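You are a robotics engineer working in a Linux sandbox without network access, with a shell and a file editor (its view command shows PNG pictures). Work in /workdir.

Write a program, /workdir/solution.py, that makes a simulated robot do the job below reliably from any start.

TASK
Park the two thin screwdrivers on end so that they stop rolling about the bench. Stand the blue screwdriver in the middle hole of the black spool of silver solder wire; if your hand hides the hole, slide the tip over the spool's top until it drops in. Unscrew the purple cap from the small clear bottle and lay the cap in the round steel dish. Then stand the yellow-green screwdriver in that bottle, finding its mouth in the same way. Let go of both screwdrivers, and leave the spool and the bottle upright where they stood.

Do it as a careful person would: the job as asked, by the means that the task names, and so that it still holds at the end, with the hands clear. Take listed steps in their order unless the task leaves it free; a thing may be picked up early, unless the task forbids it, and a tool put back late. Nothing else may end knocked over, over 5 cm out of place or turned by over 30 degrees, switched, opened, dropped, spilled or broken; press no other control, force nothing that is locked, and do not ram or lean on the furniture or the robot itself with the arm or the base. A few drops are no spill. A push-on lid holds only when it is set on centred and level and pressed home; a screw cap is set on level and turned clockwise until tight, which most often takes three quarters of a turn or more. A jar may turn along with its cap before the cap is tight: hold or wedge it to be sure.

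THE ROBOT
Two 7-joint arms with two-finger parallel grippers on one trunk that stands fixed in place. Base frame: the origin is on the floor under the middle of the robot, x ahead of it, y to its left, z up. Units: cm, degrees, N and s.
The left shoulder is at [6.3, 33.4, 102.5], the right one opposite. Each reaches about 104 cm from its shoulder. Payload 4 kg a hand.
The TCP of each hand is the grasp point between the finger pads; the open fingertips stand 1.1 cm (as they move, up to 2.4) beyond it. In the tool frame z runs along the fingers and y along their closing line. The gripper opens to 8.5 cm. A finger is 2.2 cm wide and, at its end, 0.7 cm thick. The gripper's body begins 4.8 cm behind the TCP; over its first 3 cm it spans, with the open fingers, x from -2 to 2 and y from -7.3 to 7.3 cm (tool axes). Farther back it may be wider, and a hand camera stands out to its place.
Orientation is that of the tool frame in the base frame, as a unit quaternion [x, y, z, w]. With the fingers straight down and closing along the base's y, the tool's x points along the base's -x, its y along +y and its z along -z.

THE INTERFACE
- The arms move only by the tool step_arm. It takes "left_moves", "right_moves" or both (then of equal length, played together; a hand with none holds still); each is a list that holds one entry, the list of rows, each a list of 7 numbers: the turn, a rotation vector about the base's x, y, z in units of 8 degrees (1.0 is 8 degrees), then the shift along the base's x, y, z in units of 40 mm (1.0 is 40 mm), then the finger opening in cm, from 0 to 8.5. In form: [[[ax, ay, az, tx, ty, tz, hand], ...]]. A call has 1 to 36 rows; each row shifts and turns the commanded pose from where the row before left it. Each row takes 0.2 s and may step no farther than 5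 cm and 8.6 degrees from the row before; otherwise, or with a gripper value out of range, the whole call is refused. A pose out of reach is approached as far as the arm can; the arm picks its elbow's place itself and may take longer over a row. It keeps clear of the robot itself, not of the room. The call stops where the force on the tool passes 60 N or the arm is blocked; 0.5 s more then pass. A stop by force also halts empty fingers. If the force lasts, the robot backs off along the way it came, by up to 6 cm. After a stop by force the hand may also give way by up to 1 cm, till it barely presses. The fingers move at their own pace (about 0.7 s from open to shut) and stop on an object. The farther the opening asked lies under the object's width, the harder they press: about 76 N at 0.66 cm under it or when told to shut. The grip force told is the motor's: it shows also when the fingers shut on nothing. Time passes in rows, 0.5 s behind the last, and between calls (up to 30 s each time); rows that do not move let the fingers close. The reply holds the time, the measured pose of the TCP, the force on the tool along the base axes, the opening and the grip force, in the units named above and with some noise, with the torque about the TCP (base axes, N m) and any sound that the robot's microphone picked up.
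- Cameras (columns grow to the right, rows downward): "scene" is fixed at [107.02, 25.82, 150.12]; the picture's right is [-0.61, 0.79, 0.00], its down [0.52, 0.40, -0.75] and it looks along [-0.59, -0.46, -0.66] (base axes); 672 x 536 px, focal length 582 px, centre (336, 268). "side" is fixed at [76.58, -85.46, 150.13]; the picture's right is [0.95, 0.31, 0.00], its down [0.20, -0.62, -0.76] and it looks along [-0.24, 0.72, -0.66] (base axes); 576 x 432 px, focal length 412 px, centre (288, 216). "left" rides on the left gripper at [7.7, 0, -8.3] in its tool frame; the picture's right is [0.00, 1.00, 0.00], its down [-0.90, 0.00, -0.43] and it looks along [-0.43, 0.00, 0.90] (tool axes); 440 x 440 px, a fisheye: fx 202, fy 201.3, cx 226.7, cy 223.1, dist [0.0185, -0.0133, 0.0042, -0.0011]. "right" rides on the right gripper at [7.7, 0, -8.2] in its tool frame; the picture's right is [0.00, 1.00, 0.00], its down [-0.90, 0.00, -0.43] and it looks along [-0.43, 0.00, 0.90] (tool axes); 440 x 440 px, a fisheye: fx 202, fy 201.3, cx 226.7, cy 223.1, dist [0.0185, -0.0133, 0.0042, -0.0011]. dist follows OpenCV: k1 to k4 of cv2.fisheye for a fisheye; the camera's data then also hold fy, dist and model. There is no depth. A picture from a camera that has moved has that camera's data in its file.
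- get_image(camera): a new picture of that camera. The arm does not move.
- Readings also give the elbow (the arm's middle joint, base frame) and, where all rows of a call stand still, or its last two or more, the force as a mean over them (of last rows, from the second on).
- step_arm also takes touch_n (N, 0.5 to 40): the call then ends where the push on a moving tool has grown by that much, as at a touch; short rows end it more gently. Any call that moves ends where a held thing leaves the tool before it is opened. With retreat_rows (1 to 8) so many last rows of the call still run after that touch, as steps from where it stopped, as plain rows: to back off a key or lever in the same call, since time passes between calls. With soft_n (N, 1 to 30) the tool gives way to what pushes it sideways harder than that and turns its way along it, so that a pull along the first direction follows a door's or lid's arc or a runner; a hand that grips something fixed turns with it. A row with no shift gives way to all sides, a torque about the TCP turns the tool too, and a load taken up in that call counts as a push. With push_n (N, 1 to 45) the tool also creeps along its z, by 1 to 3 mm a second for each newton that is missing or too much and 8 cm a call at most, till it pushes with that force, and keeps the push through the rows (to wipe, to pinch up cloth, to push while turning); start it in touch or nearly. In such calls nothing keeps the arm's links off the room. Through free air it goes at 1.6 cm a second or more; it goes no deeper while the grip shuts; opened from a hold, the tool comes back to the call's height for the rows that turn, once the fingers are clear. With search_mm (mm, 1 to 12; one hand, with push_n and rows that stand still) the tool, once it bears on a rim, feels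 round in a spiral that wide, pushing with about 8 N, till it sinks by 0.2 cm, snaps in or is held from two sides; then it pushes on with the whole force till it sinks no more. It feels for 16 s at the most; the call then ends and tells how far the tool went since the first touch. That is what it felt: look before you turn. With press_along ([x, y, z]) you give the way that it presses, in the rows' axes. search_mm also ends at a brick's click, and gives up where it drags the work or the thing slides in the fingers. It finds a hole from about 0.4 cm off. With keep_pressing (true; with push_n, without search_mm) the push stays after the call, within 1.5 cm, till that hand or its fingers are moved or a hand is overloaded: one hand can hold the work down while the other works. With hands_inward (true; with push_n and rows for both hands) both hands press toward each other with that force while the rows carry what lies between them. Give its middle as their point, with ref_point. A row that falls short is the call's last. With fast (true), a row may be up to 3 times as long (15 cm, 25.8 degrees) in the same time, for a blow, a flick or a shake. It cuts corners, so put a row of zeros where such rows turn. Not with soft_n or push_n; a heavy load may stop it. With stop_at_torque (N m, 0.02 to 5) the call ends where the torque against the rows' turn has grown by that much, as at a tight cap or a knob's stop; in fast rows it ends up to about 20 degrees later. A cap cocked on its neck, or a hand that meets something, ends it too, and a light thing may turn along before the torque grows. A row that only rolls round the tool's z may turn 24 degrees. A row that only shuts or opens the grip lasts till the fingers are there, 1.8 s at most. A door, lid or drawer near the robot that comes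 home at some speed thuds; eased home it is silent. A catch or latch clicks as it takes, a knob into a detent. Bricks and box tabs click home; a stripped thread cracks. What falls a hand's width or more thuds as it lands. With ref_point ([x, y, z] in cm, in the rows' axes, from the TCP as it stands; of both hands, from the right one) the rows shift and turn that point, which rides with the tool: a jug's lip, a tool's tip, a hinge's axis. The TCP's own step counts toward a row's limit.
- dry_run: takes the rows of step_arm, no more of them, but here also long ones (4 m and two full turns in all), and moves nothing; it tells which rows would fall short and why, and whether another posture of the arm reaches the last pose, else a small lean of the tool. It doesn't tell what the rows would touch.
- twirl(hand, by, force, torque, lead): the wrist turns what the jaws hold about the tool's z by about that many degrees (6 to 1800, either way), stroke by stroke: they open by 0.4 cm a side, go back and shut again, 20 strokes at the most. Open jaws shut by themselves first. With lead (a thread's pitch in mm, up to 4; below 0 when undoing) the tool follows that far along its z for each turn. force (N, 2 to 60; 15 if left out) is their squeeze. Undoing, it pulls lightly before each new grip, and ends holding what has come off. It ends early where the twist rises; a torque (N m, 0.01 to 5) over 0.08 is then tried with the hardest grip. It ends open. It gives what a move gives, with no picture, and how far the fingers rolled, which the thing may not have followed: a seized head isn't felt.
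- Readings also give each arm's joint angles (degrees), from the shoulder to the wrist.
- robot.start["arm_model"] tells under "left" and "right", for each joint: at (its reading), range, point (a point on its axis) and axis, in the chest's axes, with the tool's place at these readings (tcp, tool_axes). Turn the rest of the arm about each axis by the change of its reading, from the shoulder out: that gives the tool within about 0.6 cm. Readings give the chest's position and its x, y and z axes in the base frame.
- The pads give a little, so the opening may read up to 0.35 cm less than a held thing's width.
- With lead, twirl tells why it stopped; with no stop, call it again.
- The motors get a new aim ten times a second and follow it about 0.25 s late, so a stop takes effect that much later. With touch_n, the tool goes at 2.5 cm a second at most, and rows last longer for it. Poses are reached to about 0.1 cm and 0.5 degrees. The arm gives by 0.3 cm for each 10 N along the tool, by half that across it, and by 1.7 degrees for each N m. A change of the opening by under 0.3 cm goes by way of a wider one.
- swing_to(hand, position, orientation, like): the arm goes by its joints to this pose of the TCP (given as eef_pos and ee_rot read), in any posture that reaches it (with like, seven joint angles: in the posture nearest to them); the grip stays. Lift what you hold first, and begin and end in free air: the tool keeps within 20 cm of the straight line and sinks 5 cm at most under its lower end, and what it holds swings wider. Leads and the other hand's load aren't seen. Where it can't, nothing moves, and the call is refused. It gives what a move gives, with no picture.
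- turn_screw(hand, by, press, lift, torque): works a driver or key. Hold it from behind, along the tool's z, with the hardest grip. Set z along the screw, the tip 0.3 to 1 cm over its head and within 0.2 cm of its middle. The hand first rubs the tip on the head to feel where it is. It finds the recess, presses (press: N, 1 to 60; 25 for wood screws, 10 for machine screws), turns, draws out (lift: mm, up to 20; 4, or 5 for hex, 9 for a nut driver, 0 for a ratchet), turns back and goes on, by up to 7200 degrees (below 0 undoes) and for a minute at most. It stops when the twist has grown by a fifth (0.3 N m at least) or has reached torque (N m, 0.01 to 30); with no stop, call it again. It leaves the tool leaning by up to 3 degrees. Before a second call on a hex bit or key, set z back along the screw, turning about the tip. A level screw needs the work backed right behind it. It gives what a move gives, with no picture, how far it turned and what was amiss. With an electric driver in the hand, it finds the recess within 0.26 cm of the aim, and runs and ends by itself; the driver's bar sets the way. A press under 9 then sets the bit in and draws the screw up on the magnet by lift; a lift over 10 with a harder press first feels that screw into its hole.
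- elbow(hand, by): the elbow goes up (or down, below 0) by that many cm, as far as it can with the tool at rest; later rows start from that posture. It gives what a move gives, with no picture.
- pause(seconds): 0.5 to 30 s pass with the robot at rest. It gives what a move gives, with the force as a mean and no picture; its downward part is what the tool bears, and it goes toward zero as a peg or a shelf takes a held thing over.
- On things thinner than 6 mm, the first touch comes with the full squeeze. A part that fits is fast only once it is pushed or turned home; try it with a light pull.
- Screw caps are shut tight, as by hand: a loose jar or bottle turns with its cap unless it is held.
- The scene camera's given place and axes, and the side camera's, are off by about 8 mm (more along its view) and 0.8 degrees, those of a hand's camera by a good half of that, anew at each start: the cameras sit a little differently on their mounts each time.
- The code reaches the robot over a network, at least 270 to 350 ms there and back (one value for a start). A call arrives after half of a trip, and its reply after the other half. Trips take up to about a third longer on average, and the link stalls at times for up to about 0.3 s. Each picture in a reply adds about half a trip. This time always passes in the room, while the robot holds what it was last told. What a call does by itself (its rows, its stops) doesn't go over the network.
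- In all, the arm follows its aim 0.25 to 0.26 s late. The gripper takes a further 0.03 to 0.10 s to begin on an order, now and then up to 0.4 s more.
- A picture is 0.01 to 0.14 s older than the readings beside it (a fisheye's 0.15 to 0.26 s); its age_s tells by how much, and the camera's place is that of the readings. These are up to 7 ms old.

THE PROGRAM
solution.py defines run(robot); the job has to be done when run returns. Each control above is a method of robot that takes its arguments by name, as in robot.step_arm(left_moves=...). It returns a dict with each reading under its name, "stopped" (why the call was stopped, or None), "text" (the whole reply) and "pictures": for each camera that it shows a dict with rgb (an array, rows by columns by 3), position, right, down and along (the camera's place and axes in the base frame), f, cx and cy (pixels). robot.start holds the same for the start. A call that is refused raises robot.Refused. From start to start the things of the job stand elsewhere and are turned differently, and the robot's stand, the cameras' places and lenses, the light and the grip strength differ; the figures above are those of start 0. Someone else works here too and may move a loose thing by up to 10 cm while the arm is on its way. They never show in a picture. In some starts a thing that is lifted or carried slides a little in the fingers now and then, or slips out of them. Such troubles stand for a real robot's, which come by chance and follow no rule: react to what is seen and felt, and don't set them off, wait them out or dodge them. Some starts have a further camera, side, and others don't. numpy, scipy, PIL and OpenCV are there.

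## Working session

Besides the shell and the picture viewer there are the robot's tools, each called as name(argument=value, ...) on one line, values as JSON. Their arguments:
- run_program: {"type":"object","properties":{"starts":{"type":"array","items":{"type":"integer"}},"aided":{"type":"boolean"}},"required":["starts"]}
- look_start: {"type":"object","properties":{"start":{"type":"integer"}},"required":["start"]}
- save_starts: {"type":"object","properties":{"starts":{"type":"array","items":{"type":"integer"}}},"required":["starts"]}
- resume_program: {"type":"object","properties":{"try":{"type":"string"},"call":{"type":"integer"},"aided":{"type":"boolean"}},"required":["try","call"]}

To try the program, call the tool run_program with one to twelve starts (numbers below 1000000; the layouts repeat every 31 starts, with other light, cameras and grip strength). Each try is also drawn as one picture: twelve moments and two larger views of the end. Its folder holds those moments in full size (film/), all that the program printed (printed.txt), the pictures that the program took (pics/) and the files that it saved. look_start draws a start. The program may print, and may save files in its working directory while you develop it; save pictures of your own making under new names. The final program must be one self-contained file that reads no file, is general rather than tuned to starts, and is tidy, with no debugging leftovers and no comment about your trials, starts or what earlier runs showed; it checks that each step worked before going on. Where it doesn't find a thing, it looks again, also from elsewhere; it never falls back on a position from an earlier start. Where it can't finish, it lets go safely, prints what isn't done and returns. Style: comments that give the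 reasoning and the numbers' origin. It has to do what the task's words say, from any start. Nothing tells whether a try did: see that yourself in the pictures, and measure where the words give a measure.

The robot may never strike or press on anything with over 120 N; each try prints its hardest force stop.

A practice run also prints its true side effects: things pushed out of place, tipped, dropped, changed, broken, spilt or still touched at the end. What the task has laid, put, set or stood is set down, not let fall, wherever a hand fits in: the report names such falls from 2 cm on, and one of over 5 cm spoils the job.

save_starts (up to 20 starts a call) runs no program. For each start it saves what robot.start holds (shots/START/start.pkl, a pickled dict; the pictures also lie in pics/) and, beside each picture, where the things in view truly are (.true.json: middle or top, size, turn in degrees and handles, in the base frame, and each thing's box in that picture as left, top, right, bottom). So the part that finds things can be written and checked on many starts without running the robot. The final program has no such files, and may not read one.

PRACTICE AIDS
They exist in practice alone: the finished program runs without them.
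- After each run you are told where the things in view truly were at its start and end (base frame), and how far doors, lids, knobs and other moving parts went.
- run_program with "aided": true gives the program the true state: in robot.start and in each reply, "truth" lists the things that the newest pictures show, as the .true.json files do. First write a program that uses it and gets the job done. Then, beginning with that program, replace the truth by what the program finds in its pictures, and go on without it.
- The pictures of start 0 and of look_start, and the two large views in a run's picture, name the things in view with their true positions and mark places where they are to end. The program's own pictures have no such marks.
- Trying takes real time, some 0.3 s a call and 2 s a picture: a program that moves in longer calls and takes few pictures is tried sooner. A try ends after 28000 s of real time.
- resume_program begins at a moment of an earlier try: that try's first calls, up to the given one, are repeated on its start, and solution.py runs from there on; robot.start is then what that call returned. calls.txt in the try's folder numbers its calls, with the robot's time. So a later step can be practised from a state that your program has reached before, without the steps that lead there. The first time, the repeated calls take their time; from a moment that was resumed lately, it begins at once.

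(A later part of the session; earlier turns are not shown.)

View /workdir/runs/032_start321/film.png

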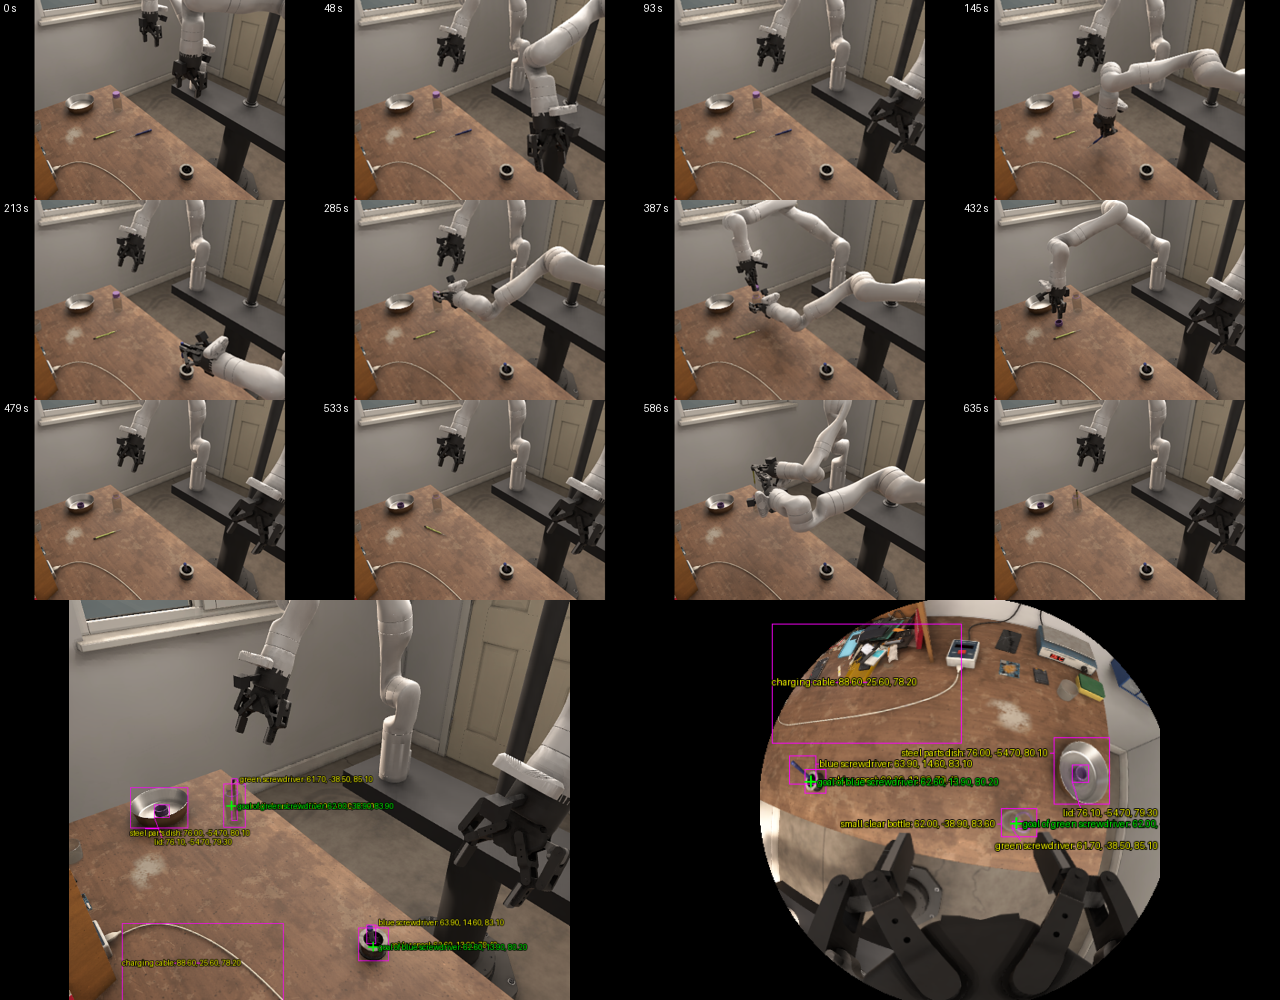

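View /workdir/runs/032_start317/film.png

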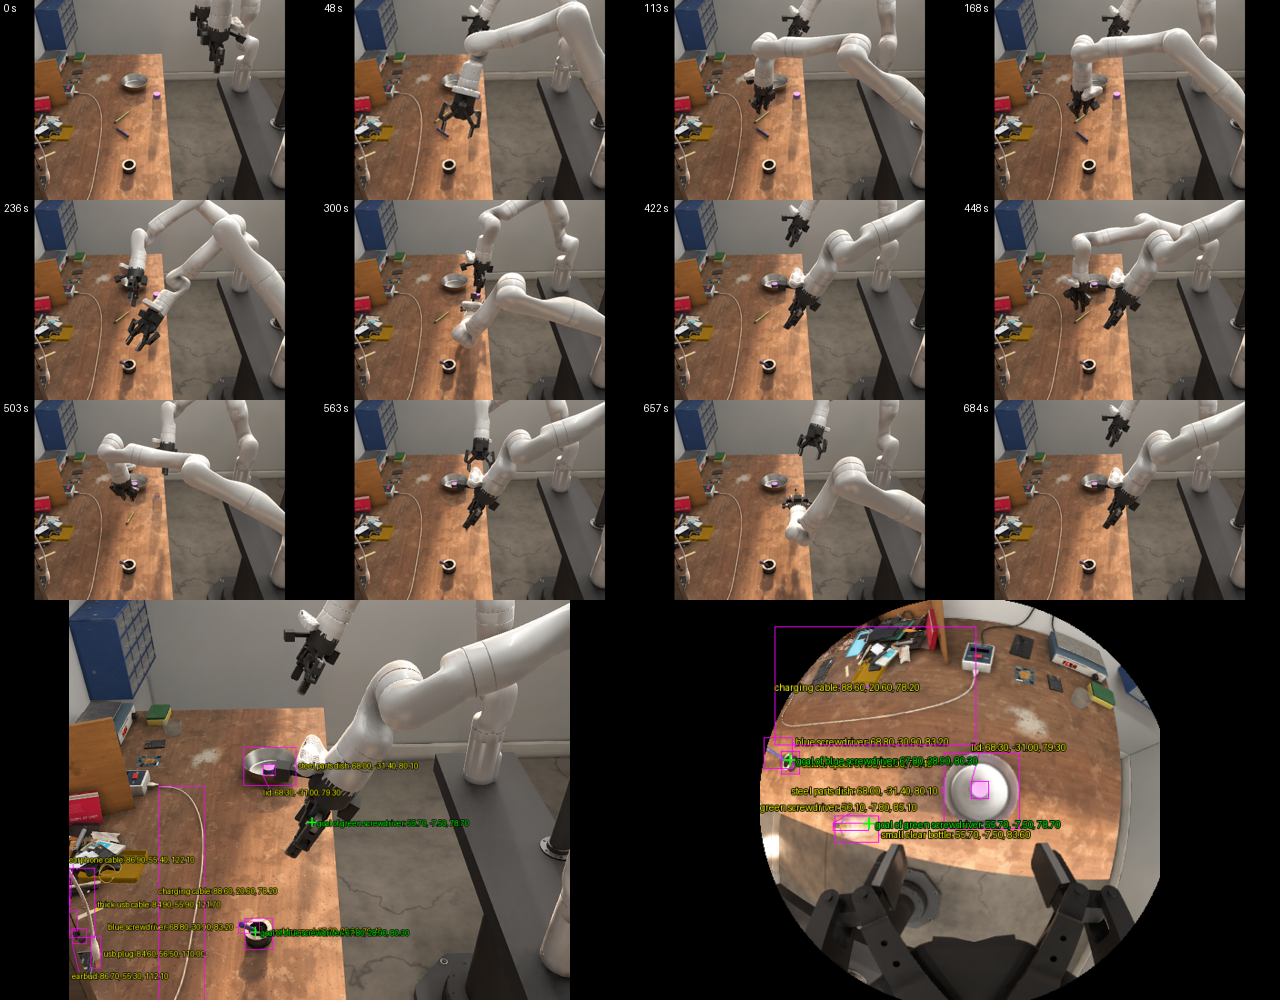

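run_program(starts=[322,323,324,325,326,327,328,329,330])

```text
start 322: the program ran to its end; ended at 496 s after 315 calls; force stops 0; side effects: none; picture: runs/033_start322/film.png
truly, at the start (base frame, cm): blue screwdriver middle [69.1, 18.9, 78.5], turned -44.0 degrees; solder spool middle [80.2, 7.2, 79.4], turned 36.0 degrees; small clear bottle middle [59.7, -39.5, 83.6], turned 107.0 degrees; steel parts dish middle [74.2, -44.4, 80.1], turned -25.0 degrees; green screwdriver middle [76.6, -26.4, 78.4], turned 27.0 degrees; lid middle [59.7, -39.5, 88.6], turned 107.0 degrees
truly, at the end (base frame, cm): blue screwdriver middle [81.7, 7.3, 83.2], turned -52.0 degrees; solder spool middle [80.2, 7.2, 79.4], turned 36.0 degrees; small clear bottle middle [59.5, -39.4, 83.6], turned 113.0 degrees; steel parts dish middle [74.2, -44.4, 80.1], turned -25.0 degrees; green screwdriver middle [59.4, -39.7, 85.1], turned -28.0 degrees; lid middle [74.1, -44.4, 79.3], turned 32.0 degrees
truly, parts that move: top bench drawer unit drawer slides from 0 (shut) to 273 (open) mm: 0 at the start, 0 to 0 on the way, 0 at the end; charger switch turns from -9 (shut) to 9 (open) degrees: -9 at the start, -9 to -9 on the way, -9 at the end
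Next: stand the blue screwdriver in the spool.
Next: unscrew the cap.
Next: stand the yellow-green screwdriver in the bottle.
Done: both screwdrivers stand and the cap lies in the dish.

start 323: the program ran to its end; ended at 667 s after 429 calls; force stops 0; side effects: none; picture: runs/033_start323/film.png
truly, at the start (base frame, cm): blue screwdriver middle [63.8, 2.1, 78.5], turned 110.0 degrees; solder spool middle [74.1, 1.0, 79.4], turned -75.0 degrees; small clear bottle middle [77.4, -19.2, 83.6], turned 12.0 degrees; steel parts dish middle [77.1, -37.2, 80.1], turned -150.0 degrees; green screwdriver middle [66.5, -18.7, 78.4], turned -170.0 degrees
truly, at the end (base frame, cm): blue screwdriver middle [75.3, 1.7, 83.2], turned -159.0 degrees; solder spool middle [74.1, 1.0, 79.4], turned -75.0 degrees; small clear bottle middle [77.4, -19.3, 83.6], turned 11.0 degrees; steel parts dish middle [77.1, -37.2, 80.1], turned -150.0 degrees; green screwdriver middle [77.1, -18.9, 85.1], turned -140.0 degrees; lid middle [77.4, -37.4, 79.3], turned -93.0 degrees; charging cable middle [93.6, 25.6, 78.2]
truly, parts that move: charger switch turns from -9 (shut) to 9 (open) degrees: -9 at the start, -9 to -9 on the way, -9 at the end
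Next: stand the blue screwdriver in the spool.
Next: unscrew the cap.
Next: stand the yellow-green screwdriver in the bottle.
Setback: the yellow-green screwdriver has moved.
Next: stand the yellow-green screwdriver in the bottle.
Next: stand the yellow-green screwdriver in the bottle.
Done: both screwdrivers stand and the cap lies in the dish.

start 324: the program ran to its end; ended at 541 s after 336 calls; force stops 0; side effects: none; picture: runs/033_start324/film.png
truly, at the start (base frame, cm): blue screwdriver middle [55.7, -21.2, 78.5], turned -126.0 degrees; solder spool middle [64.2, 21.1, 79.4], turned -102.0 degrees; small clear bottle middle [74.2, -30.0, 83.6], turned 97.0 degrees; steel parts dish middle [71.3, -46.1, 80.1], turned -68.0 degrees; green screwdriver middle [66.6, -5.1, 78.4], turned 45.0 degrees; lid middle [74.2, -30.0, 88.6], turned 97.0 degrees
truly, at the end (base frame, cm): blue screwdriver middle [65.6, 20.5, 83.2], turned -114.0 degrees; solder spool middle [64.2, 21.1, 79.4], turned -102.0 degrees; small clear bottle middle [74.3, -30.0, 83.6], turned 97.0 degrees; steel parts dish middle [71.3, -46.1, 80.1], turned -68.0 degrees; green screwdriver middle [73.9, -30.2, 85.1], turned -40.0 degrees; lid middle [71.3, -46.0, 79.3], turned 82.0 degrees; charging cable middle [88.6, 30.7, 78.2]
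truly, parts that move: charger switch turns from -9 (shut) to 9 (open) degrees: -9 at the start, -9 to -9 on the way, -9 at the end; top bench drawer unit drawer slides from 0 (shut) to 273 (open) mm: 0 at the start, 0 to 0 on the way, 0 at the end; heater knob turns from 0 (shut) to 120 (open) degrees: 0 at the start, 0 to 0 on the way, 0 at the end
Next: stand the blue screwdriver in the spool.
Next: unscrew the cap.
Next: stand the yellow-green screwdriver in the bottle.
Setback: the yellow-green screwdriver has moved.
Next: stand the yellow-green screwdriver in the bottle.
Done: both screwdrivers stand and the cap lies in the dish.

start 325: the program ran to its end; ended at 672 s after 457 calls; force stops 0; side effects: none; picture: runs/033_start325/film.png
truly, at the start (base frame, cm): blue screwdriver middle [73.0, -5.8, 78.5], turned 64.0 degrees; solder spool middle [59.9, 5.2, 79.4], turned 150.0 degrees; small clear bottle middle [55.2, -23.3, 83.6], turned 23.0 degrees; steel parts dish middle [69.9, -39.8, 80.1], turned -75.0 degrees; green screwdriver middle [63.2, -19.7, 78.4], turned 156.0 degrees; lid middle [55.2, -23.3, 88.6], turned 23.0 degrees
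truly, at the end (base frame, cm): blue screwdriver middle [58.7, 6.1, 83.1], turned 21.0 degrees; solder spool middle [59.9, 5.2, 79.4], turned 150.0 degrees; small clear bottle middle [55.3, -23.4, 83.6], turned 24.0 degrees; steel parts dish middle [69.9, -39.8, 80.1], turned -75.0 degrees; green screwdriver middle [54.9, -23.2, 85.1], turned -130.0 degrees; lid middle [69.8, -39.4, 79.3], turned 8.0 degrees; usb plug middle [84.6, 61.5, 110.0], turned 108.0 degrees; charging cable middle [88.6, 25.6, 78.2]; earbud middle [86.7, 60.3, 112.1], turned 130.0 degrees; thick usb cable middle [84.9, 60.9, 121.7]
truly, parts that move: charger switch turns from -9 (shut) to 9 (open) degrees: -9 at the start, -9 to -9 on the way, -9 at the end
Next: stand the blue screwdriver in the spool.
Setback: the fingers missed the blue screwdriver.
Next: stand the blue screwdriver in the spool.
Setback: the right hand has lost what it held.
Next: stand the blue screwdriver in the spool.
Next: unscrew the cap.
Next: stand the yellow-green screwdriver in the bottle.
Setback: the right hand has lost what it held.
Next: stand the yellow-green screwdriver in the bottle.
Next: stand the yellow-green screwdriver in the bottle.
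Done: both screwdrivers stand and the cap lies in the dish.

start 326: the program ran to its end; ended at 601 s after 391 calls; force stops 0; side effects: none; picture: runs/033_start326/film.png
truly, at the start (base frame, cm): blue screwdriver middle [66.6, 8.5, 78.5], turned 58.0 degrees; solder spool middle [60.1, 18.1, 79.4], turned -144.0 degrees; small clear bottle middle [59.8, -22.5, 83.6], turned 48.0 degrees; steel parts dish middle [63.9, -39.7, 80.1], turned -89.0 degrees; green screwdriver middle [80.7, -12.2, 78.4], turned -24.0 degrees; lid middle [59.8, -22.5, 88.6], turned 48.0 degrees
truly, at the end (base frame, cm): blue screwdriver middle [60.3, 19.6, 83.1], turned -49.0 degrees; solder spool middle [60.1, 18.1, 79.4], turned -144.0 degrees; small clear bottle middle [59.7, -22.4, 83.6], turned 53.0 degrees; steel parts dish middle [63.9, -39.7, 80.1], turned -89.0 degrees; green screwdriver middle [59.3, -22.3, 85.1], turned -81.0 degrees; lid middle [63.9, -39.6, 79.3], turned 33.0 degrees; usb plug middle [89.6, 61.5, 110.0], turned 108.0 degrees; charging cable middle [93.6, 25.6, 78.2]; earbud middle [91.7, 60.3, 112.1], turned 130.0 degrees
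truly, parts that move: charger switch turns from -9 (shut) to 9 (open) degrees: -9 at the start, -9 to -9 on the way, -9 at the end
Next: stand the blue screwdriver in the spool.
Next: unscrew the cap.
Next: stand the yellow-green screwdriver in the bottle.
Setback: the yellow-green screwdriver has moved.
Next: stand the yellow-green screwdriver in the bottle.
Next: stand the yellow-green screwdriver in the bottle.
Done: both screwdrivers stand and the cap lies in the dish.

start 327: the program ran to its end; ended at 481 s after 312 calls; force stops 0; side effects: none; picture: runs/033_start327/film.png
truly, at the start (base frame, cm): blue screwdriver middle [79.0, -20.9, 78.5], turned 46.0 degrees; solder spool middle [67.9, 9.8, 79.4], turned 5.0 degrees; small clear bottle middle [60.7, -4.9, 83.6], turned -131.0 degrees; steel parts dish middle [79.4, -44.0, 80.1], turned 18.0 degrees; green screwdriver middle [68.1, -15.8, 78.4], turned 159.0 degrees; lid middle [60.7, -4.9, 88.6], turned -131.0 degrees
truly, at the end (base frame, cm): blue screwdriver middle [68.3, 11.2, 83.2], turned -7.0 degrees; solder spool middle [67.9, 9.8, 79.4], turned 5.0 degrees; small clear bottle middle [60.8, -5.1, 83.6], turned -132.0 degrees; steel parts dish middle [79.4, -44.0, 80.1], turned 18.0 degrees; green screwdriver middle [60.6, -4.6, 85.1], turned -129.0 degrees; lid middle [79.1, -43.6, 79.3], turned -72.0 degrees; usb plug middle [89.6, 61.5, 110.0], turned 108.0 degrees; earbud middle [91.7, 60.3, 112.1], turned 130.0 degrees
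truly, parts that move: charger switch turns from -9 (shut) to 9 (open) degrees: -9 at the start, -9 to -9 on the way, -9 at the end; top bench drawer unit drawer slides from 0 (shut) to 273 (open) mm: 0 at the start, 0 to 0 on the way, 0 at the end; heater knob turns from 0 (shut) to 120 (open) degrees: 0 at the start, 0 to 0 on the way, 0 at the end
Next: stand the blue screwdriver in the spool.
Next: unscrew the cap.
Next: stand the yellow-green screwdriver in the bottle.
Done: both screwdrivers stand and the cap lies in the dish.

start 328: the program ran to its end; ended at 462 s after 306 calls; force stops 0; side effects: none; picture: runs/033_start328/film.png
truly, at the start (base frame, cm): blue screwdriver middle [64.8, -22.6, 78.5], turned 75.0 degrees; solder spool middle [67.7, 28.3, 79.4], turned 61.0 degrees; small clear bottle middle [59.1, -9.8, 83.6], turned -122.0 degrees; steel parts dish middle [65.2, -43.9, 80.1], turned 160.0 degrees; green screwdriver middle [57.3, 9.8, 78.4], turned 167.0 degrees; lid middle [59.1, -9.8, 88.6], turned -122.0 degrees
truly, at the end (base frame, cm): blue screwdriver middle [67.1, 30.4, 83.2], turned 18.0 degrees; solder spool middle [67.7, 28.3, 79.4], turned 61.0 degrees; small clear bottle middle [59.1, -9.8, 83.6], turned -122.0 degrees; steel parts dish middle [65.2, -43.9, 80.1], turned 160.0 degrees; green screwdriver middle [58.9, -9.5, 85.1], turned -129.0 degrees; lid middle [65.4, -43.9, 79.3], turned -151.0 degrees; usb plug middle [84.6, 61.5, 110.0], turned 108.0 degrees; charging cable middle [88.6, 25.6, 78.2]; thick usb cable middle [84.9, 60.9, 121.7]
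truly, parts that move: charger switch turns from -9 (shut) to 9 (open) degrees: -9 at the start, -9 to -9 on the way, -9 at the end; top bench drawer unit drawer slides from 0 (shut) to 273 (open) mm: 0 at the start, 0 to 0 on the way, 0 at the end
Next: stand the blue screwdriver in the spool.
Next: unscrew the cap.
Next: stand the yellow-green screwdriver in the bottle.
Done: both screwdrivers stand and the cap lies in the dish.

start 329: the program ran to its end; ended at 532 s after 353 calls; force stops 0; side effects: none; picture: runs/033_start329/film.png
truly, at the start (base frame, cm): blue screwdriver middle [72.0, 33.4, 78.5], turned 130.0 degrees; solder spool middle [69.1, 13.2, 79.4], turned 65.0 degrees; small clear bottle middle [79.3, -19.6, 83.6], turned 71.0 degrees; steel parts dish middle [73.9, -35.3, 80.1], turned 91.0 degrees; green screwdriver middle [84.5, 1.0, 78.4], turned -75.0 degrees
truly, at the end (base frame, cm): blue screwdriver middle [69.7, 11.8, 83.1], turned -155.0 degrees; solder spool middle [69.1, 13.2, 79.4], turned 65.0 degrees; small clear bottle middle [79.3, -19.7, 83.6], turned 73.0 degrees; steel parts dish middle [73.9, -35.3, 80.1], turned 91.0 degrees; green screwdriver middle [78.8, -19.5, 85.1], turned -88.0 degrees; lid middle [74.1, -35.2, 79.3], turned 26.0 degrees
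truly, parts that move: charger switch turns from -9 (shut) to 9 (open) degrees: -9 at the start, -9 to -9 on the way, -9 at the end; top bench drawer unit drawer slides from 0 (shut) to 273 (open) mm: 0 at the start, 0 to 0 on the way, 0 at the end
Next: stand the blue screwdriver in the spool.
Next: unscrew the cap.
Next: stand the yellow-green screwdriver in the bottle.
Next: stand the yellow-green screwdriver in the bottle.
Done: both screwdrivers stand and the cap lies in the dish.

start 330: the program ran to its end; ended at 560 s after 369 calls; force stops 0; side effects: none; picture: runs/033_start330/film.png
truly, at the start (base frame, cm): blue screwdriver middle [66.0, -23.4, 78.5], turned -25.0 degrees; solder spool middle [74.4, 10.2, 79.4], turned 171.0 degrees; small clear bottle middle [77.7, -37.0, 83.6], turned -102.0 degrees; steel parts dish middle [80.6, -52.8, 80.1], turned -39.0 degrees; green screwdriver middle [84.7, -32.9, 78.4], turned 8.0 degrees; lid middle [77.7, -37.0, 88.6], turned -102.0 degrees
truly, at the end (base frame, cm): blue screwdriver middle [74.7, 11.7, 83.1], turned 13.0 degrees; solder spool middle [74.4, 10.2, 79.4], turned 171.0 degrees; small clear bottle middle [77.7, -37.1, 83.6], turned -103.0 degrees; steel parts dish middle [80.6, -52.8, 80.1], turned -39.0 degrees; green screwdriver middle [77.3, -37.3, 85.1], turned -40.0 degrees; lid middle [79.3, -52.9, 79.3], turned 169.0 degrees
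truly, parts that move: charger switch turns from -9 (shut) to 9 (open) degrees: -9 at the start, -9 to -9 on the way, -9 at the end
Next: stand the blue screwdriver in the spool.
Setback: the blue screwdriver has moved.
Next: stand the blue screwdriver in the spool.
Next: unscrew the cap.
Next: stand the yellow-green screwdriver in the bottle.
Setback: the right hand has lost what it held.
Next: stand the yellow-green screwdriver in the bottle.
Done: both screwdrivers stand and the cap lies in the dish.
```

run_program(starts=[331,332,333,334,335,336,337,338,339,340])

```text
start 331: the program ran to its end; ended at 619 s after 410 calls; force stops 0; side effects: none; picture: runs/034_start331/film.png
truly, at the start (base frame, cm): blue screwdriver middle [59.4, 0.1, 78.5], turned -28.0 degrees; solder spool middle [81.6, 18.5, 79.4], turned 73.0 degrees; small clear bottle middle [77.7, -12.4, 83.6], turned -149.0 degrees; steel parts dish middle [73.7, -43.5, 80.1], turned -79.0 degrees; green screwdriver middle [61.7, -12.5, 78.4], turned -72.0 degrees
truly, at the end (base frame, cm): blue screwdriver middle [82.8, 19.1, 83.1], turned -43.0 degrees; solder spool middle [81.4, 18.3, 79.4], turned 74.0 degrees; small clear bottle middle [77.6, -12.4, 83.6], turned -154.0 degrees; steel parts dish middle [73.7, -43.5, 80.1], turned -79.0 degrees; green screwdriver middle [77.3, -12.1, 85.1], turned -128.0 degrees; lid middle [74.0, -43.6, 79.3], turned 119.0 degrees; usb plug middle [89.6, 56.5, 110.0], turned 108.0 degrees; earbud middle [91.7, 55.3, 112.1], turned 130.0 degrees; thick usb cable middle [89.9, 55.9, 121.7]; earbud middle [92.6, 55.3, 120.3], turned 127.0 degrees; usb plug middle [91.0, 57.1, 121.7], turned 139.0 degrees
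truly, parts that move: charger switch turns from -9 (shut) to 9 (open) degrees: -9 at the start, -9 to -9 on the way, -9 at the end; top bench drawer unit drawer slides from 0 (shut) to 273 (open) mm: 0 at the start, 0 to 0 on the way, 0 at the end
Next: stand the blue screwdriver in the spool.
Next: unscrew the cap.
Next: stand the yellow-green screwdriver in the bottle.
Setback: the right hand has lost what it held.
Next: stand the yellow-green screwdriver in the bottle.
Setback: the fingers missed the yellow-green screwdriver.
Next: stand the yellow-green screwdriver in the bottle.
Done: both screwdrivers stand and the cap lies in the dish.

start 332: the program ran to its end; ended at 489 s after 305 calls; force stops 0; side effects: none; picture: runs/034_start332/film.png
truly, at the start (base frame, cm): blue screwdriver middle [78.9, -19.4, 78.5], turned 41.0 degrees; solder spool middle [71.0, 9.2, 79.4], turned -43.0 degrees; small clear bottle middle [69.3, -37.2, 83.6], turned 0.0 degrees; steel parts dish middle [72.3, -52.7, 80.1], turned -145.0 degrees; green screwdriver middle [66.9, -25.0, 78.4], turned -43.0 degrees; lid middle [69.3, -37.2, 88.6], turned 0.0 degrees
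truly, at the end (base frame, cm): blue screwdriver middle [70.9, 10.7, 83.1], turned 2.0 degrees; solder spool middle [71.0, 9.2, 79.4], turned -43.0 degrees; small clear bottle middle [69.2, -37.4, 83.6], turned -1.0 degrees; steel parts dish middle [72.3, -52.7, 80.1], turned -145.0 degrees; green screwdriver middle [68.9, -37.4, 85.1], turned -50.0 degrees; lid middle [72.4, -52.6, 79.3], turned -17.0 degrees; charging cable middle [93.6, 25.6, 78.2]
truly, parts that move: charger switch turns from -9 (shut) to 9 (open) degrees: -9 at the start, -9 to -9 on the way, -9 at the end; top bench drawer unit drawer slides from 0 (shut) to 273 (open) mm: 0 at the start, 0 to 0 on the way, 0 at the end
Next: stand the blue screwdriver in the spool.
Next: unscrew the cap.
Next: stand the yellow-green screwdriver in the bottle.
Done: both screwdrivers stand and the cap lies in the dish.

start 333: the program ran to its end; ended at 473 s after 309 calls; force stops 0; side effects: none; picture: runs/034_start333/film.png
truly, at the start (base frame, cm): blue screwdriver middle [66.2, -2.0, 78.5], turned -174.0 degrees; solder spool middle [71.6, 10.0, 79.4], turned -135.0 degrees; small clear bottle middle [59.6, -28.2, 83.6], turned 109.0 degrees; steel parts dish middle [65.0, -52.0, 80.1], turned 146.0 degrees; green screwdriver middle [69.2, -25.1, 78.4], turned -4.0 degrees; lid middle [59.6, -28.2, 88.6], turned 109.0 degrees
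truly, at the end (base frame, cm): blue screwdriver middle [73.0, 10.0, 83.1], turned -103.0 degrees; solder spool middle [71.5, 10.0, 79.4], turned -136.0 degrees; small clear bottle middle [59.3, -28.2, 83.6], turned 108.0 degrees; steel parts dish middle [65.0, -52.0, 80.1], turned 146.0 degrees; green screwdriver middle [59.2, -28.6, 85.1], turned -20.0 degrees; lid middle [65.1, -52.2, 79.3], turned 92.0 degrees
truly, parts that move: charger switch turns from -9 (shut) to 9 (open) degrees: -9 at the start, -9 to -9 on the way, -9 at the end
Next: stand the blue screwdriver in the spool.
Next: unscrew the cap.
Next: stand the yellow-green screwdriver in the bottle.
Done: both screwdrivers stand and the cap lies in the dish.

start 334: the program ran to its end; ended at 652 s after 427 calls; force stops 0; side effects: none; picture: runs/034_start334/film.png
truly, at the start (base frame, cm): blue screwdriver middle [70.7, -16.3, 78.5], turned -58.0 degrees; solder spool middle [80.5, 29.3, 79.4], turned 20.0 degrees; small clear bottle middle [77.4, -2.4, 83.6], turned -111.0 degrees; steel parts dish middle [77.1, -39.6, 80.1], turned 37.0 degrees; green screwdriver middle [86.9, -10.9, 78.4], turned -144.0 degrees
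truly, at the end (base frame, cm): blue screwdriver middle [79.7, 31.5, 83.3], turned 47.0 degrees; solder spool middle [80.5, 29.3, 79.4], turned 20.0 degrees; small clear bottle middle [77.4, -2.4, 83.6], turned -111.0 degrees; steel parts dish middle [77.1, -39.6, 80.1], turned 37.0 degrees; green screwdriver middle [77.0, -2.2, 85.1], turned -77.0 degrees; lid middle [77.1, -39.7, 79.3], turned 153.0 degrees; usb plug middle [94.6, 56.5, 110.0], turned 108.0 degrees
truly, parts that move: charger switch turns from -9 (shut) to 9 (open) degrees: -9 at the start, -9 to -9 on the way, -9 at the end
Next: stand the blue screwdriver in the spool.
Setback: the right hand has lost what it held.
Next: stand the blue screwdriver in the spool.
Next: unscrew the cap.
Next: stand the yellow-green screwdriver in the bottle.
Next: stand the yellow-green screwdriver in the bottle.
Setback: the right hand has lost what it held.
Next: stand the yellow-green screwdriver in the bottle.
Done: both screwdrivers stand and the cap lies in the dish.

start 335: the program ran to its end; ended at 540 s after 342 calls; force stops 0; side effects: none; picture: runs/034_start335/film.png
truly, at the start (base frame, cm): blue screwdriver middle [77.3, 20.4, 78.5], turned 30.0 degrees; solder spool middle [87.0, 18.1, 79.4], turned -15.0 degrees; small clear bottle middle [75.9, -21.5, 83.6], turned -119.0 degrees; steel parts dish middle [75.4, -43.7, 80.1], turned 66.0 degrees; green screwdriver middle [75.8, -3.3, 78.4], turned 69.0 degrees; lid middle [75.9, -21.5, 88.6], turned -119.0 degrees
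truly, at the end (base frame, cm): blue screwdriver middle [87.4, 19.6, 83.1], turned -38.0 degrees; solder spool middle [87.0, 18.1, 79.4], turned -15.0 degrees; small clear bottle middle [76.0, -21.6, 83.6], turned -119.0 degrees; steel parts dish middle [75.4, -43.7, 80.1], turned 66.0 degrees; green screwdriver middle [75.8, -21.9, 85.1], turned -30.0 degrees; lid middle [75.6, -43.6, 79.3], turned 166.0 degrees; usb plug middle [94.6, 56.6, 110.0], turned 108.0 degrees
truly, parts that move: charger switch turns from -9 (shut) to 9 (open) degrees: -9 at the start, -9 to -9 on the way, -9 at the end
Next: stand the blue screwdriver in the spool.
Next: unscrew the cap.
Next: stand the yellow-green screwdriver in the bottle.
Setback: the fingers missed the yellow-green screwdriver.
Next: stand the yellow-green screwdriver in the bottle.
Done: both screwdrivers stand and the cap lies in the dish.

start 336: the program ran to its end; ended at 584 s after 361 calls; force stops 0; side effects: none; picture: runs/034_start336/film.png
truly, at the start (base frame, cm): blue screwdriver middle [57.4, -25.3, 78.5], turned -168.0 degrees; solder spool middle [82.6, 8.8, 79.4], turned 25.0 degrees; small clear bottle middle [78.2, -20.8, 83.6], turned 55.0 degrees; steel parts dish middle [76.7, -35.4, 80.1], turned 62.0 degrees; green screwdriver middle [76.0, -6.0, 78.4], turned -38.0 degrees; lid middle [78.2, -20.8, 88.6], turned 55.0 degrees
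truly, at the end (base frame, cm): blue screwdriver middle [83.2, 10.2, 83.1], turned -97.0 degrees; solder spool middle [82.6, 8.8, 79.4], turned 25.0 degrees; small clear bottle middle [78.2, -21.1, 83.6], turned 55.0 degrees; steel parts dish middle [76.7, -35.4, 80.1], turned 62.0 degrees; green screwdriver middle [77.9, -21.3, 85.1], turned -90.0 degrees; lid middle [77.0, -35.4, 79.3], turned -41.0 degrees; charging cable middle [93.6, 25.7, 78.2]
truly, parts that move: charger switch turns from -9 (shut) to 9 (open) degrees: -9 at the start, -9 to -9 on the way, -9 at the end
Next: stand the blue screwdriver in the spool.
Next: unscrew the cap.
Next: stand the yellow-green screwdriver in the bottle.
Next: stand the yellow-green screwdriver in the bottle.
Done: both screwdrivers stand and the cap lies in the dish.

start 337: the program ran to its end; ended at 531 s after 341 calls; force stops 0; side effects: none; picture: runs/034_start337/film.png
truly, at the start (base frame, cm): blue screwdriver middle [70.9, 23.8, 78.5], turned 51.0 degrees; solder spool middle [59.5, 31.4, 79.4], turned 141.0 degrees; small clear bottle middle [64.4, -0.3, 83.6], turned -103.0 degrees; steel parts dish middle [63.1, -39.0, 80.1], turned 62.0 degrees; green screwdriver middle [63.5, -14.7, 78.4], turned 100.0 degrees; lid middle [64.4, -0.3, 88.6], turned -103.0 degrees
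truly, at the end (base frame, cm): blue screwdriver middle [60.5, 32.5, 83.1], turned -20.0 degrees; solder spool middle [59.5, 31.4, 79.4], turned 141.0 degrees; small clear bottle middle [64.4, -0.3, 83.6], turned -103.0 degrees; steel parts dish middle [63.1, -39.0, 80.1], turned 62.0 degrees; green screwdriver middle [64.3, 0.2, 85.1], turned -169.0 degrees; lid middle [63.2, -39.6, 80.2], turned 159.0 degrees; charging cable middle [88.6, 30.7, 78.2]; usb plug middle [84.6, 66.6, 110.0], turned 108.0 degrees
truly, parts that move: charger switch turns from -9 (shut) to 9 (open) degrees: -9 at the start, -9 to -9 on the way, -9 at the end; top bench drawer unit drawer slides from 0 (shut) to 273 (open) mm: 0 at the start, 0 to 0 on the way, 0 at the end
Next: stand the blue screwdriver in the spool.
Next: unscrew the cap.
Setback: the right hand has lost what it held.
Next: lay the cap in the dish.
Next: stand the yellow-green screwdriver in the bottle.
Done: both screwdrivers stand and the cap lies in the dish.

start 338: the program ran to its end; ended at 635 s after 405 calls; force stops 0; side effects: none; picture: runs/034_start338/film.png
truly, at the start (base frame, cm): blue screwdriver middle [72.9, 25.5, 78.5], turned -174.0 degrees; solder spool middle [85.7, 17.1, 79.4], turned -160.0 degrees; small clear bottle middle [87.2, -25.3, 83.6], turned -109.0 degrees; steel parts dish middle [78.6, -42.1, 80.1], turned 31.0 degrees; green screwdriver middle [69.0, 8.4, 78.4], turned -91.0 degrees
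truly, at the end (base frame, cm): blue screwdriver middle [87.2, 17.2, 83.2], turned -146.0 degrees; solder spool middle [85.7, 17.1, 79.4], turned -160.0 degrees; small clear bottle middle [87.2, -25.4, 83.6], turned -109.0 degrees; steel parts dish middle [78.6, -42.1, 80.1], turned 31.0 degrees; green screwdriver middle [86.8, -25.3, 85.1], turned -110.0 degrees; lid middle [78.9, -41.9, 79.3], turned -156.0 degrees
truly, parts that move: charger switch turns from -9 (shut) to 9 (open) degrees: -9 at the start, -9 to -9 on the way, -9 at the end; top bench drawer unit drawer slides from 0 (shut) to 273 (open) mm: 0 at the start, 0 to 0 on the way, 0 at the end
Next: stand the blue screwdriver in the spool.
Next: unscrew the cap.
Next: stand the yellow-green screwdriver in the bottle.
Next: stand the yellow-green screwdriver in the bottle.
Done: both screwdrivers stand and the cap lies in the dish.

start 339: the program ran to its end; ended at 573 s after 370 calls; force stops 0; side effects: none; picture: runs/034_start339/film.png
truly, at the start (base frame, cm): blue screwdriver middle [66.3, -16.4, 78.5], turned 32.0 degrees; solder spool middle [78.9, 19.2, 79.4], turned 20.0 degrees; small clear bottle middle [75.1, -4.5, 83.6], turned 10.0 degrees; steel parts dish middle [78.5, -42.7, 80.1], turned 107.0 degrees; green screwdriver middle [71.7, -25.5, 78.4], turned 89.0 degrees
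truly, at the end (base frame, cm): blue screwdriver middle [80.4, 19.7, 83.1], turned -51.0 degrees; solder spool middle [78.9, 19.2, 79.4], turned 20.0 degrees; small clear bottle middle [75.2, -4.6, 83.6], turned 11.0 degrees; steel parts dish middle [78.5, -42.7, 80.1], turned 107.0 degrees; green screwdriver middle [74.9, -5.0, 85.1], turned -29.0 degrees; lid middle [78.7, -42.7, 79.3], turned -104.0 degrees; usb plug middle [89.6, 56.5, 110.0], turned 108.0 degrees; earbud middle [91.7, 55.3, 112.1], turned 130.0 degrees; thick usb cable middle [89.9, 55.9, 121.7]; earbud middle [92.6, 55.3, 120.3], turned 127.0 degrees; earphone cable middle [91.9, 55.4, 122.1]; usb plug middle [91.0, 57.1, 121.7], turned 139.0 degrees
truly, parts that move: charger switch turns from -9 (shut) to 9 (open) degrees: -9 at the start, -9 to -9 on the way, -9 at the end; top bench drawer unit drawer slides from 0 (shut) to 273 (open) mm: 0 at the start, 0 to 0 on the way, 0 at the end
Next: stand the blue screwdriver in the spool.
Next: unscrew the cap.
Setback: the right hand has lost what it held.
Next: lay the cap in the dish.
Next: stand the yellow-green screwdriver in the bottle.
Done: both screwdrivers stand and the cap lies in the dish.

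start 340: the program ran to its end; ended at 508 s after 324 calls; force stops 0; side effects: none; picture: runs/034_start340/film.png
truly, at the start (base frame, cm): blue screwdriver middle [52.5, 18.3, 78.5], turned -170.0 degrees; solder spool middle [64.1, 34.3, 79.4], turned -7.0 degrees; small clear bottle middle [59.2, -23.2, 83.6], turned -47.0 degrees; steel parts dish middle [59.6, -36.7, 80.1], turned -170.0 degrees; green screwdriver middle [61.7, 8.1, 78.4], turned 2.0 degrees; lid middle [59.2, -23.2, 88.6], turned -47.0 degrees
truly, at the end (base frame, cm): blue screwdriver middle [64.1, 32.8, 83.1], turned -85.0 degrees; solder spool middle [64.1, 34.3, 79.4], turned -7.0 degrees; small clear bottle middle [59.1, -23.2, 83.6], turned -46.0 degrees; steel parts dish middle [59.6, -36.7, 80.1], turned -170.0 degrees; green screwdriver middle [58.6, -23.2, 85.1], turned -109.0 degrees; lid middle [60.0, -36.9, 79.3], turned -62.0 degrees; charging cable middle [88.6, 30.6, 78.2]
truly, parts that move: charger switch turns from -9 (shut) to 9 (open) degrees: -9 at the start, -9 to -9 on the way, -9 at the end
Next: stand the blue screwdriver in the spool.
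Next: unscrew the cap.
Next: stand the yellow-green screwdriver in the bottle.
Done: both screwdrivers stand and the cap lies in the dish.
```

View /workdir/runs/034_start337/film.png

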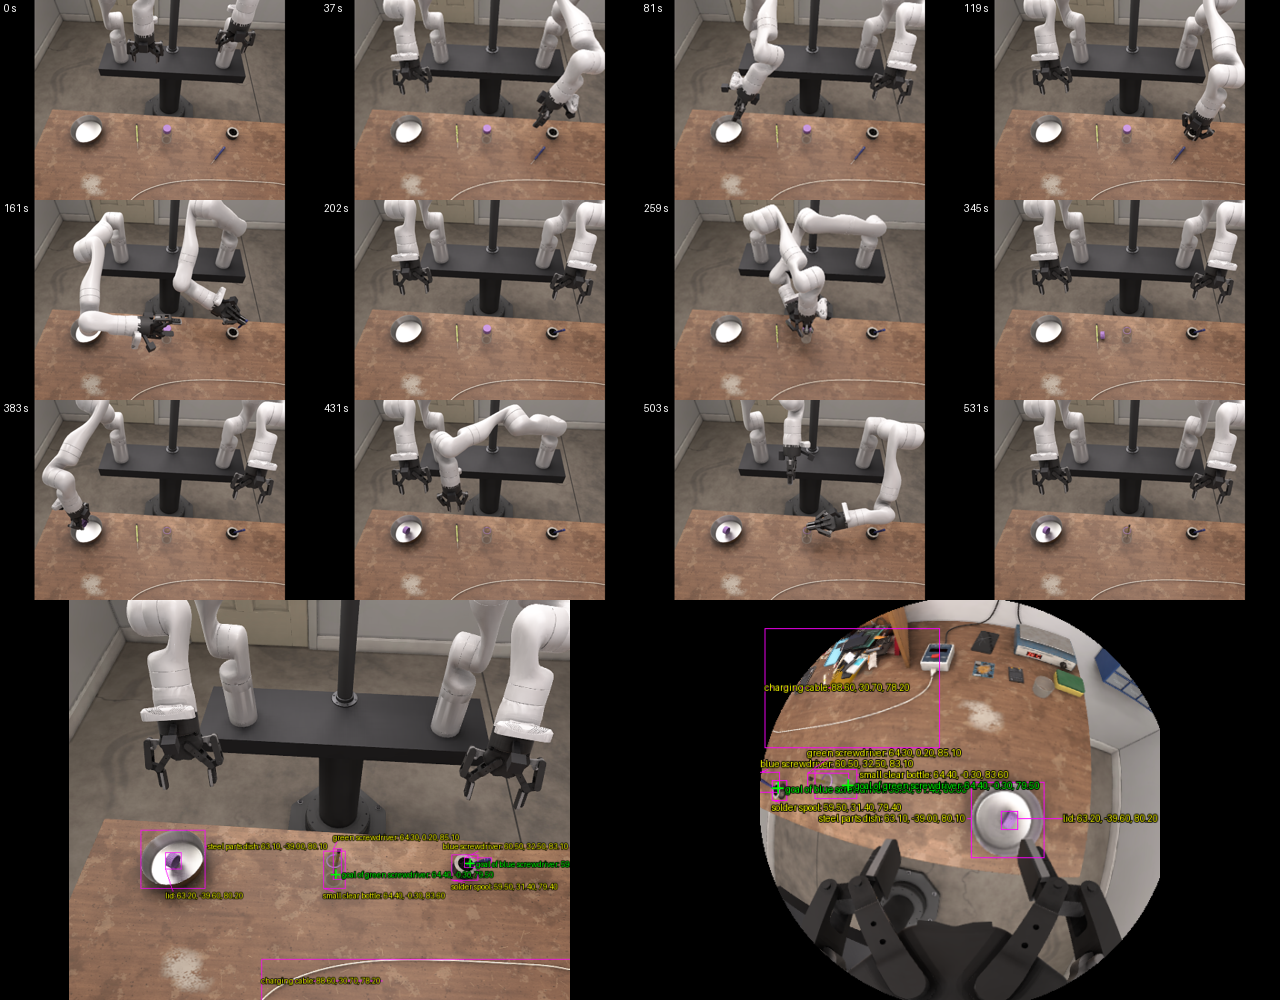

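```bash
cd /workdir && ls runs/034_start337 runs/034_start337/film; ls runs/034_start337/pics | grep right.png | tr '\n' ' '; echo; sed -n 195,285p runs/034_start337/calls.txt | cut -c1-110; for d in runs/03[234]_start*; do echo "$d lost=$(grep -c 'lost what' $d/printed.txt) missed=$(grep -c 'missed' $d/printed.txt) moved=$(grep -c 'has moved' $d/printed.txt) $(tail -1 $d/printed.txt | cut -c1-8)"; done
```

```text
runs/034_start337:
calls.txt
film
film.png
pics
printed.txt
solution.py

runs/034_start337/film:
00_0s.png
01_37s.png
02_81s.png
03_119s.png
04_161s.png
05_202s.png
06_259s.png
07_345s.png
08_383s.png
09_431s.png
10_503s.png
11_531s.png
000_right.png 008_right.png 042_right.png 054_right.png 061_right.png 068_right.png 081_right.png 088_right.png 114_right.png 124_right.png 135_right.png 147_right.png 158_right.png 165_right.png 187_right.png 246_right.png 255_right.png 262_right.png 277_right.png 286_right.png 297_right.png 311_right.png 318_right.png 341_right.png 351_right.png 361_right.png 373_right.png 
195 313.2 s pause
196 315.1 s step_arm
197 316.9 s pause
198 317.9 s step_arm
199 319.4 s step_arm
200 320.6 s step_arm
201 322.1 s step_arm
202 324.3 s step_arm
203 327.4 s step_arm
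204 328.8 s pause
205 330.7 s step_arm
206 332.5 s step_arm
207 334.6 s step_arm
208 336.9 s step_arm
209 339.3 s step_arm
210 340.6 s step_arm
211 342.4 s step_arm
212 343.7 s pause
213 344.1 s get_image
214 344.6 s get_image
215 345.1 s get_image
216 345.6 s get_image
217 348.9 s step_arm
218 351.2 s step_arm
219 353.4 s step_arm
220 353.7 s dry_run
221 355.0 s pause
222 355.3 s get_image
223 355.8 s get_image
224 356.3 s get_image
225 356.8 s get_image
226 359.4 s step_arm
227 359.8 s dry_run
228 361.1 s pause
229 361.5 s get_image
230 362.1 s get_image
231 362.6 s get_image
232 363.1 s get_image
233 367.2 s step_arm
234 369.2 s step_arm
235 371.1 s step_arm
236 372.1 s step_arm
237 375.1 s step_arm
238 376.3 s elbow
239 379.0 s step_arm
240 380.3 s elbow
241 380.6 s dry_run
242 381.9 s pause
243 382.3 s get_image
244 382.9 s get_image
245 383.4 s get_image
246 384.0 s get_image
247 388.7 s step_arm
248 392.1 s step_arm
249 393.5 s pause
250 394.5 s step_arm
251 395.9 s pause
252 396.2 s get_image
253 396.7 s get_image
254 397.3 s get_image
255 397.8 s get_image
256 399.2 s step_arm
257 401.4 s step_arm
258 403.3 s step_arm
259 405.1 s step_arm
260 407.0 s step_arm
261 408.4 s step_arm
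262 409.8 s pause
263 410.1 s get_image
264 410.6 s get_image
265 411.1 s get_image
266 411.6 s get_image
267 415.0 s step_arm
268 416.9 s step_arm
269 418.2 s elbow
270 420.0 s step_arm
271 421.9 s elbow
272 424.0 s step_arm
273 425.3 s elbow
274 428.0 s step_arm
275 428.3 s dry_run
276 429.7 s pause
277 430.0 s get_image
278 430.5 s get_image
279 431.0 s get_image
280 431.5 s get_image
281 434.2 s step_arm
282 434.6 s dry_run
283 435.9 s pause
284 436.3 s get_image
285 436.8 s get_image
runs/032_start310 lost=0 missed=0 moved=1 Done: bo
runs/032_start311 lost=3 missed=0 moved=0 Done: bo
runs/032_start312 lost=0 missed=1 moved=0 Done: bo
runs/032_start313 lost=0 missed=0 moved=1 Done: bo
runs/032_start314 lost=0 missed=0 moved=0 Done: bo
runs/032_start315 lost=2 missed=0 moved=0 Done: bo
runs/032_start316 lost=0 missed=0 moved=0 Done: bo
runs/032_start317 lost=2 missed=0 moved=0 Done: bo
runs/032_start318 lost=0 missed=0 moved=0 Done: bo
runs/032_start319 lost=0 missed=0 moved=0 Done: bo
runs/032_start320 lost=0 missed=0 moved=0 Done: bo
runs/032_start321 lost=2 missed=0 moved=0 Done: bo
runs/033_start322 lost=0 missed=0 moved=0 Done: bo
runs/033_start323 lost=0 missed=0 moved=1 Done: bo
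runs/033_start324 lost=0 missed=0 moved=1 Done: bo
runs/033_start325 lost=2 missed=1 moved=0 Done: bo
runs/033_start326 lost=0 missed=0 moved=1 Done: bo
runs/033_start327 lost=0 missed=0 moved=0 Done: bo
runs/033_start328 lost=0 missed=0 moved=0 Done: bo
runs/033_start329 lost=0 missed=0 moved=0 Done: bo
runs/033_start330 lost=1 missed=0 moved=1 Done: bo
runs/034_start331 lost=1 missed=1 moved=0 Done: bo
runs/034_start332 lost=0 missed=0 moved=0 Done: bo
runs/034_start333 lost=0 missed=0 moved=0 Done: bo
runs/034_start334 lost=2 missed=0 moved=0 Done: bo
runs/034_start335 lost=0 missed=1 moved=0 Done: bo
runs/034_start336 lost=0 missed=0 moved=0 Done: bo
runs/034_start337 lost=1 missed=0 moved=0 Done: bo
runs/034_start338 lost=0 missed=0 moved=0 Done: bo
runs/034_start339 lost=1 missed=0 moved=0 Done: bo
runs/034_start340 lost=0 missed=0 moved=0 Done: bo
```

```bash
cd /workdir && md5sum solution.py runs/03[234]_start*/solution.py | awk '{print $1}' | sort | uniq -c; grep -c "truth" solution.py; for d in runs/*; do if [ -f $d/solution.py ] && ! grep -q truth $d/solution.py; then echo "$d $(wc -l < $d/solution.py) $(tail -1 $d/printed.txt | cut -c1-90)"; fi; done | grep -v "runs/03[234]"
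```

```text
     32 917d151e19ae7bc31bca648133776b54
0
runs/003_start0 76 pic 1.0
runs/030_start20 2315 Done: both screwdrivers stand and the cap lies in the dish.
runs/030_start21 2315 Done: both screwdrivers stand and the cap lies in the dish.
runs/030_start22 2315 Done: both screwdrivers stand and the cap lies in the dish.
runs/030_start23 2315 Done: both screwdrivers stand and the cap lies in the dish.
runs/030_start24 2315 Done: both screwdrivers stand and the cap lies in the dish.
runs/030_start25 2315 Done: both screwdrivers stand and the cap lies in the dish.
runs/030_start26 2315 Done: both screwdrivers stand and the cap lies in the dish.
runs/030_start27 2315 Done: both screwdrivers stand and the cap lies in the dish.
runs/030_start28 2315 Done: both screwdrivers stand and the cap lies in the dish.
runs/030_start29 2315 Done: both screwdrivers stand and the cap lies in the dish.
runs/030_start30 2315 Not done: stand the yellow-green screwdriver in the bottle.
```

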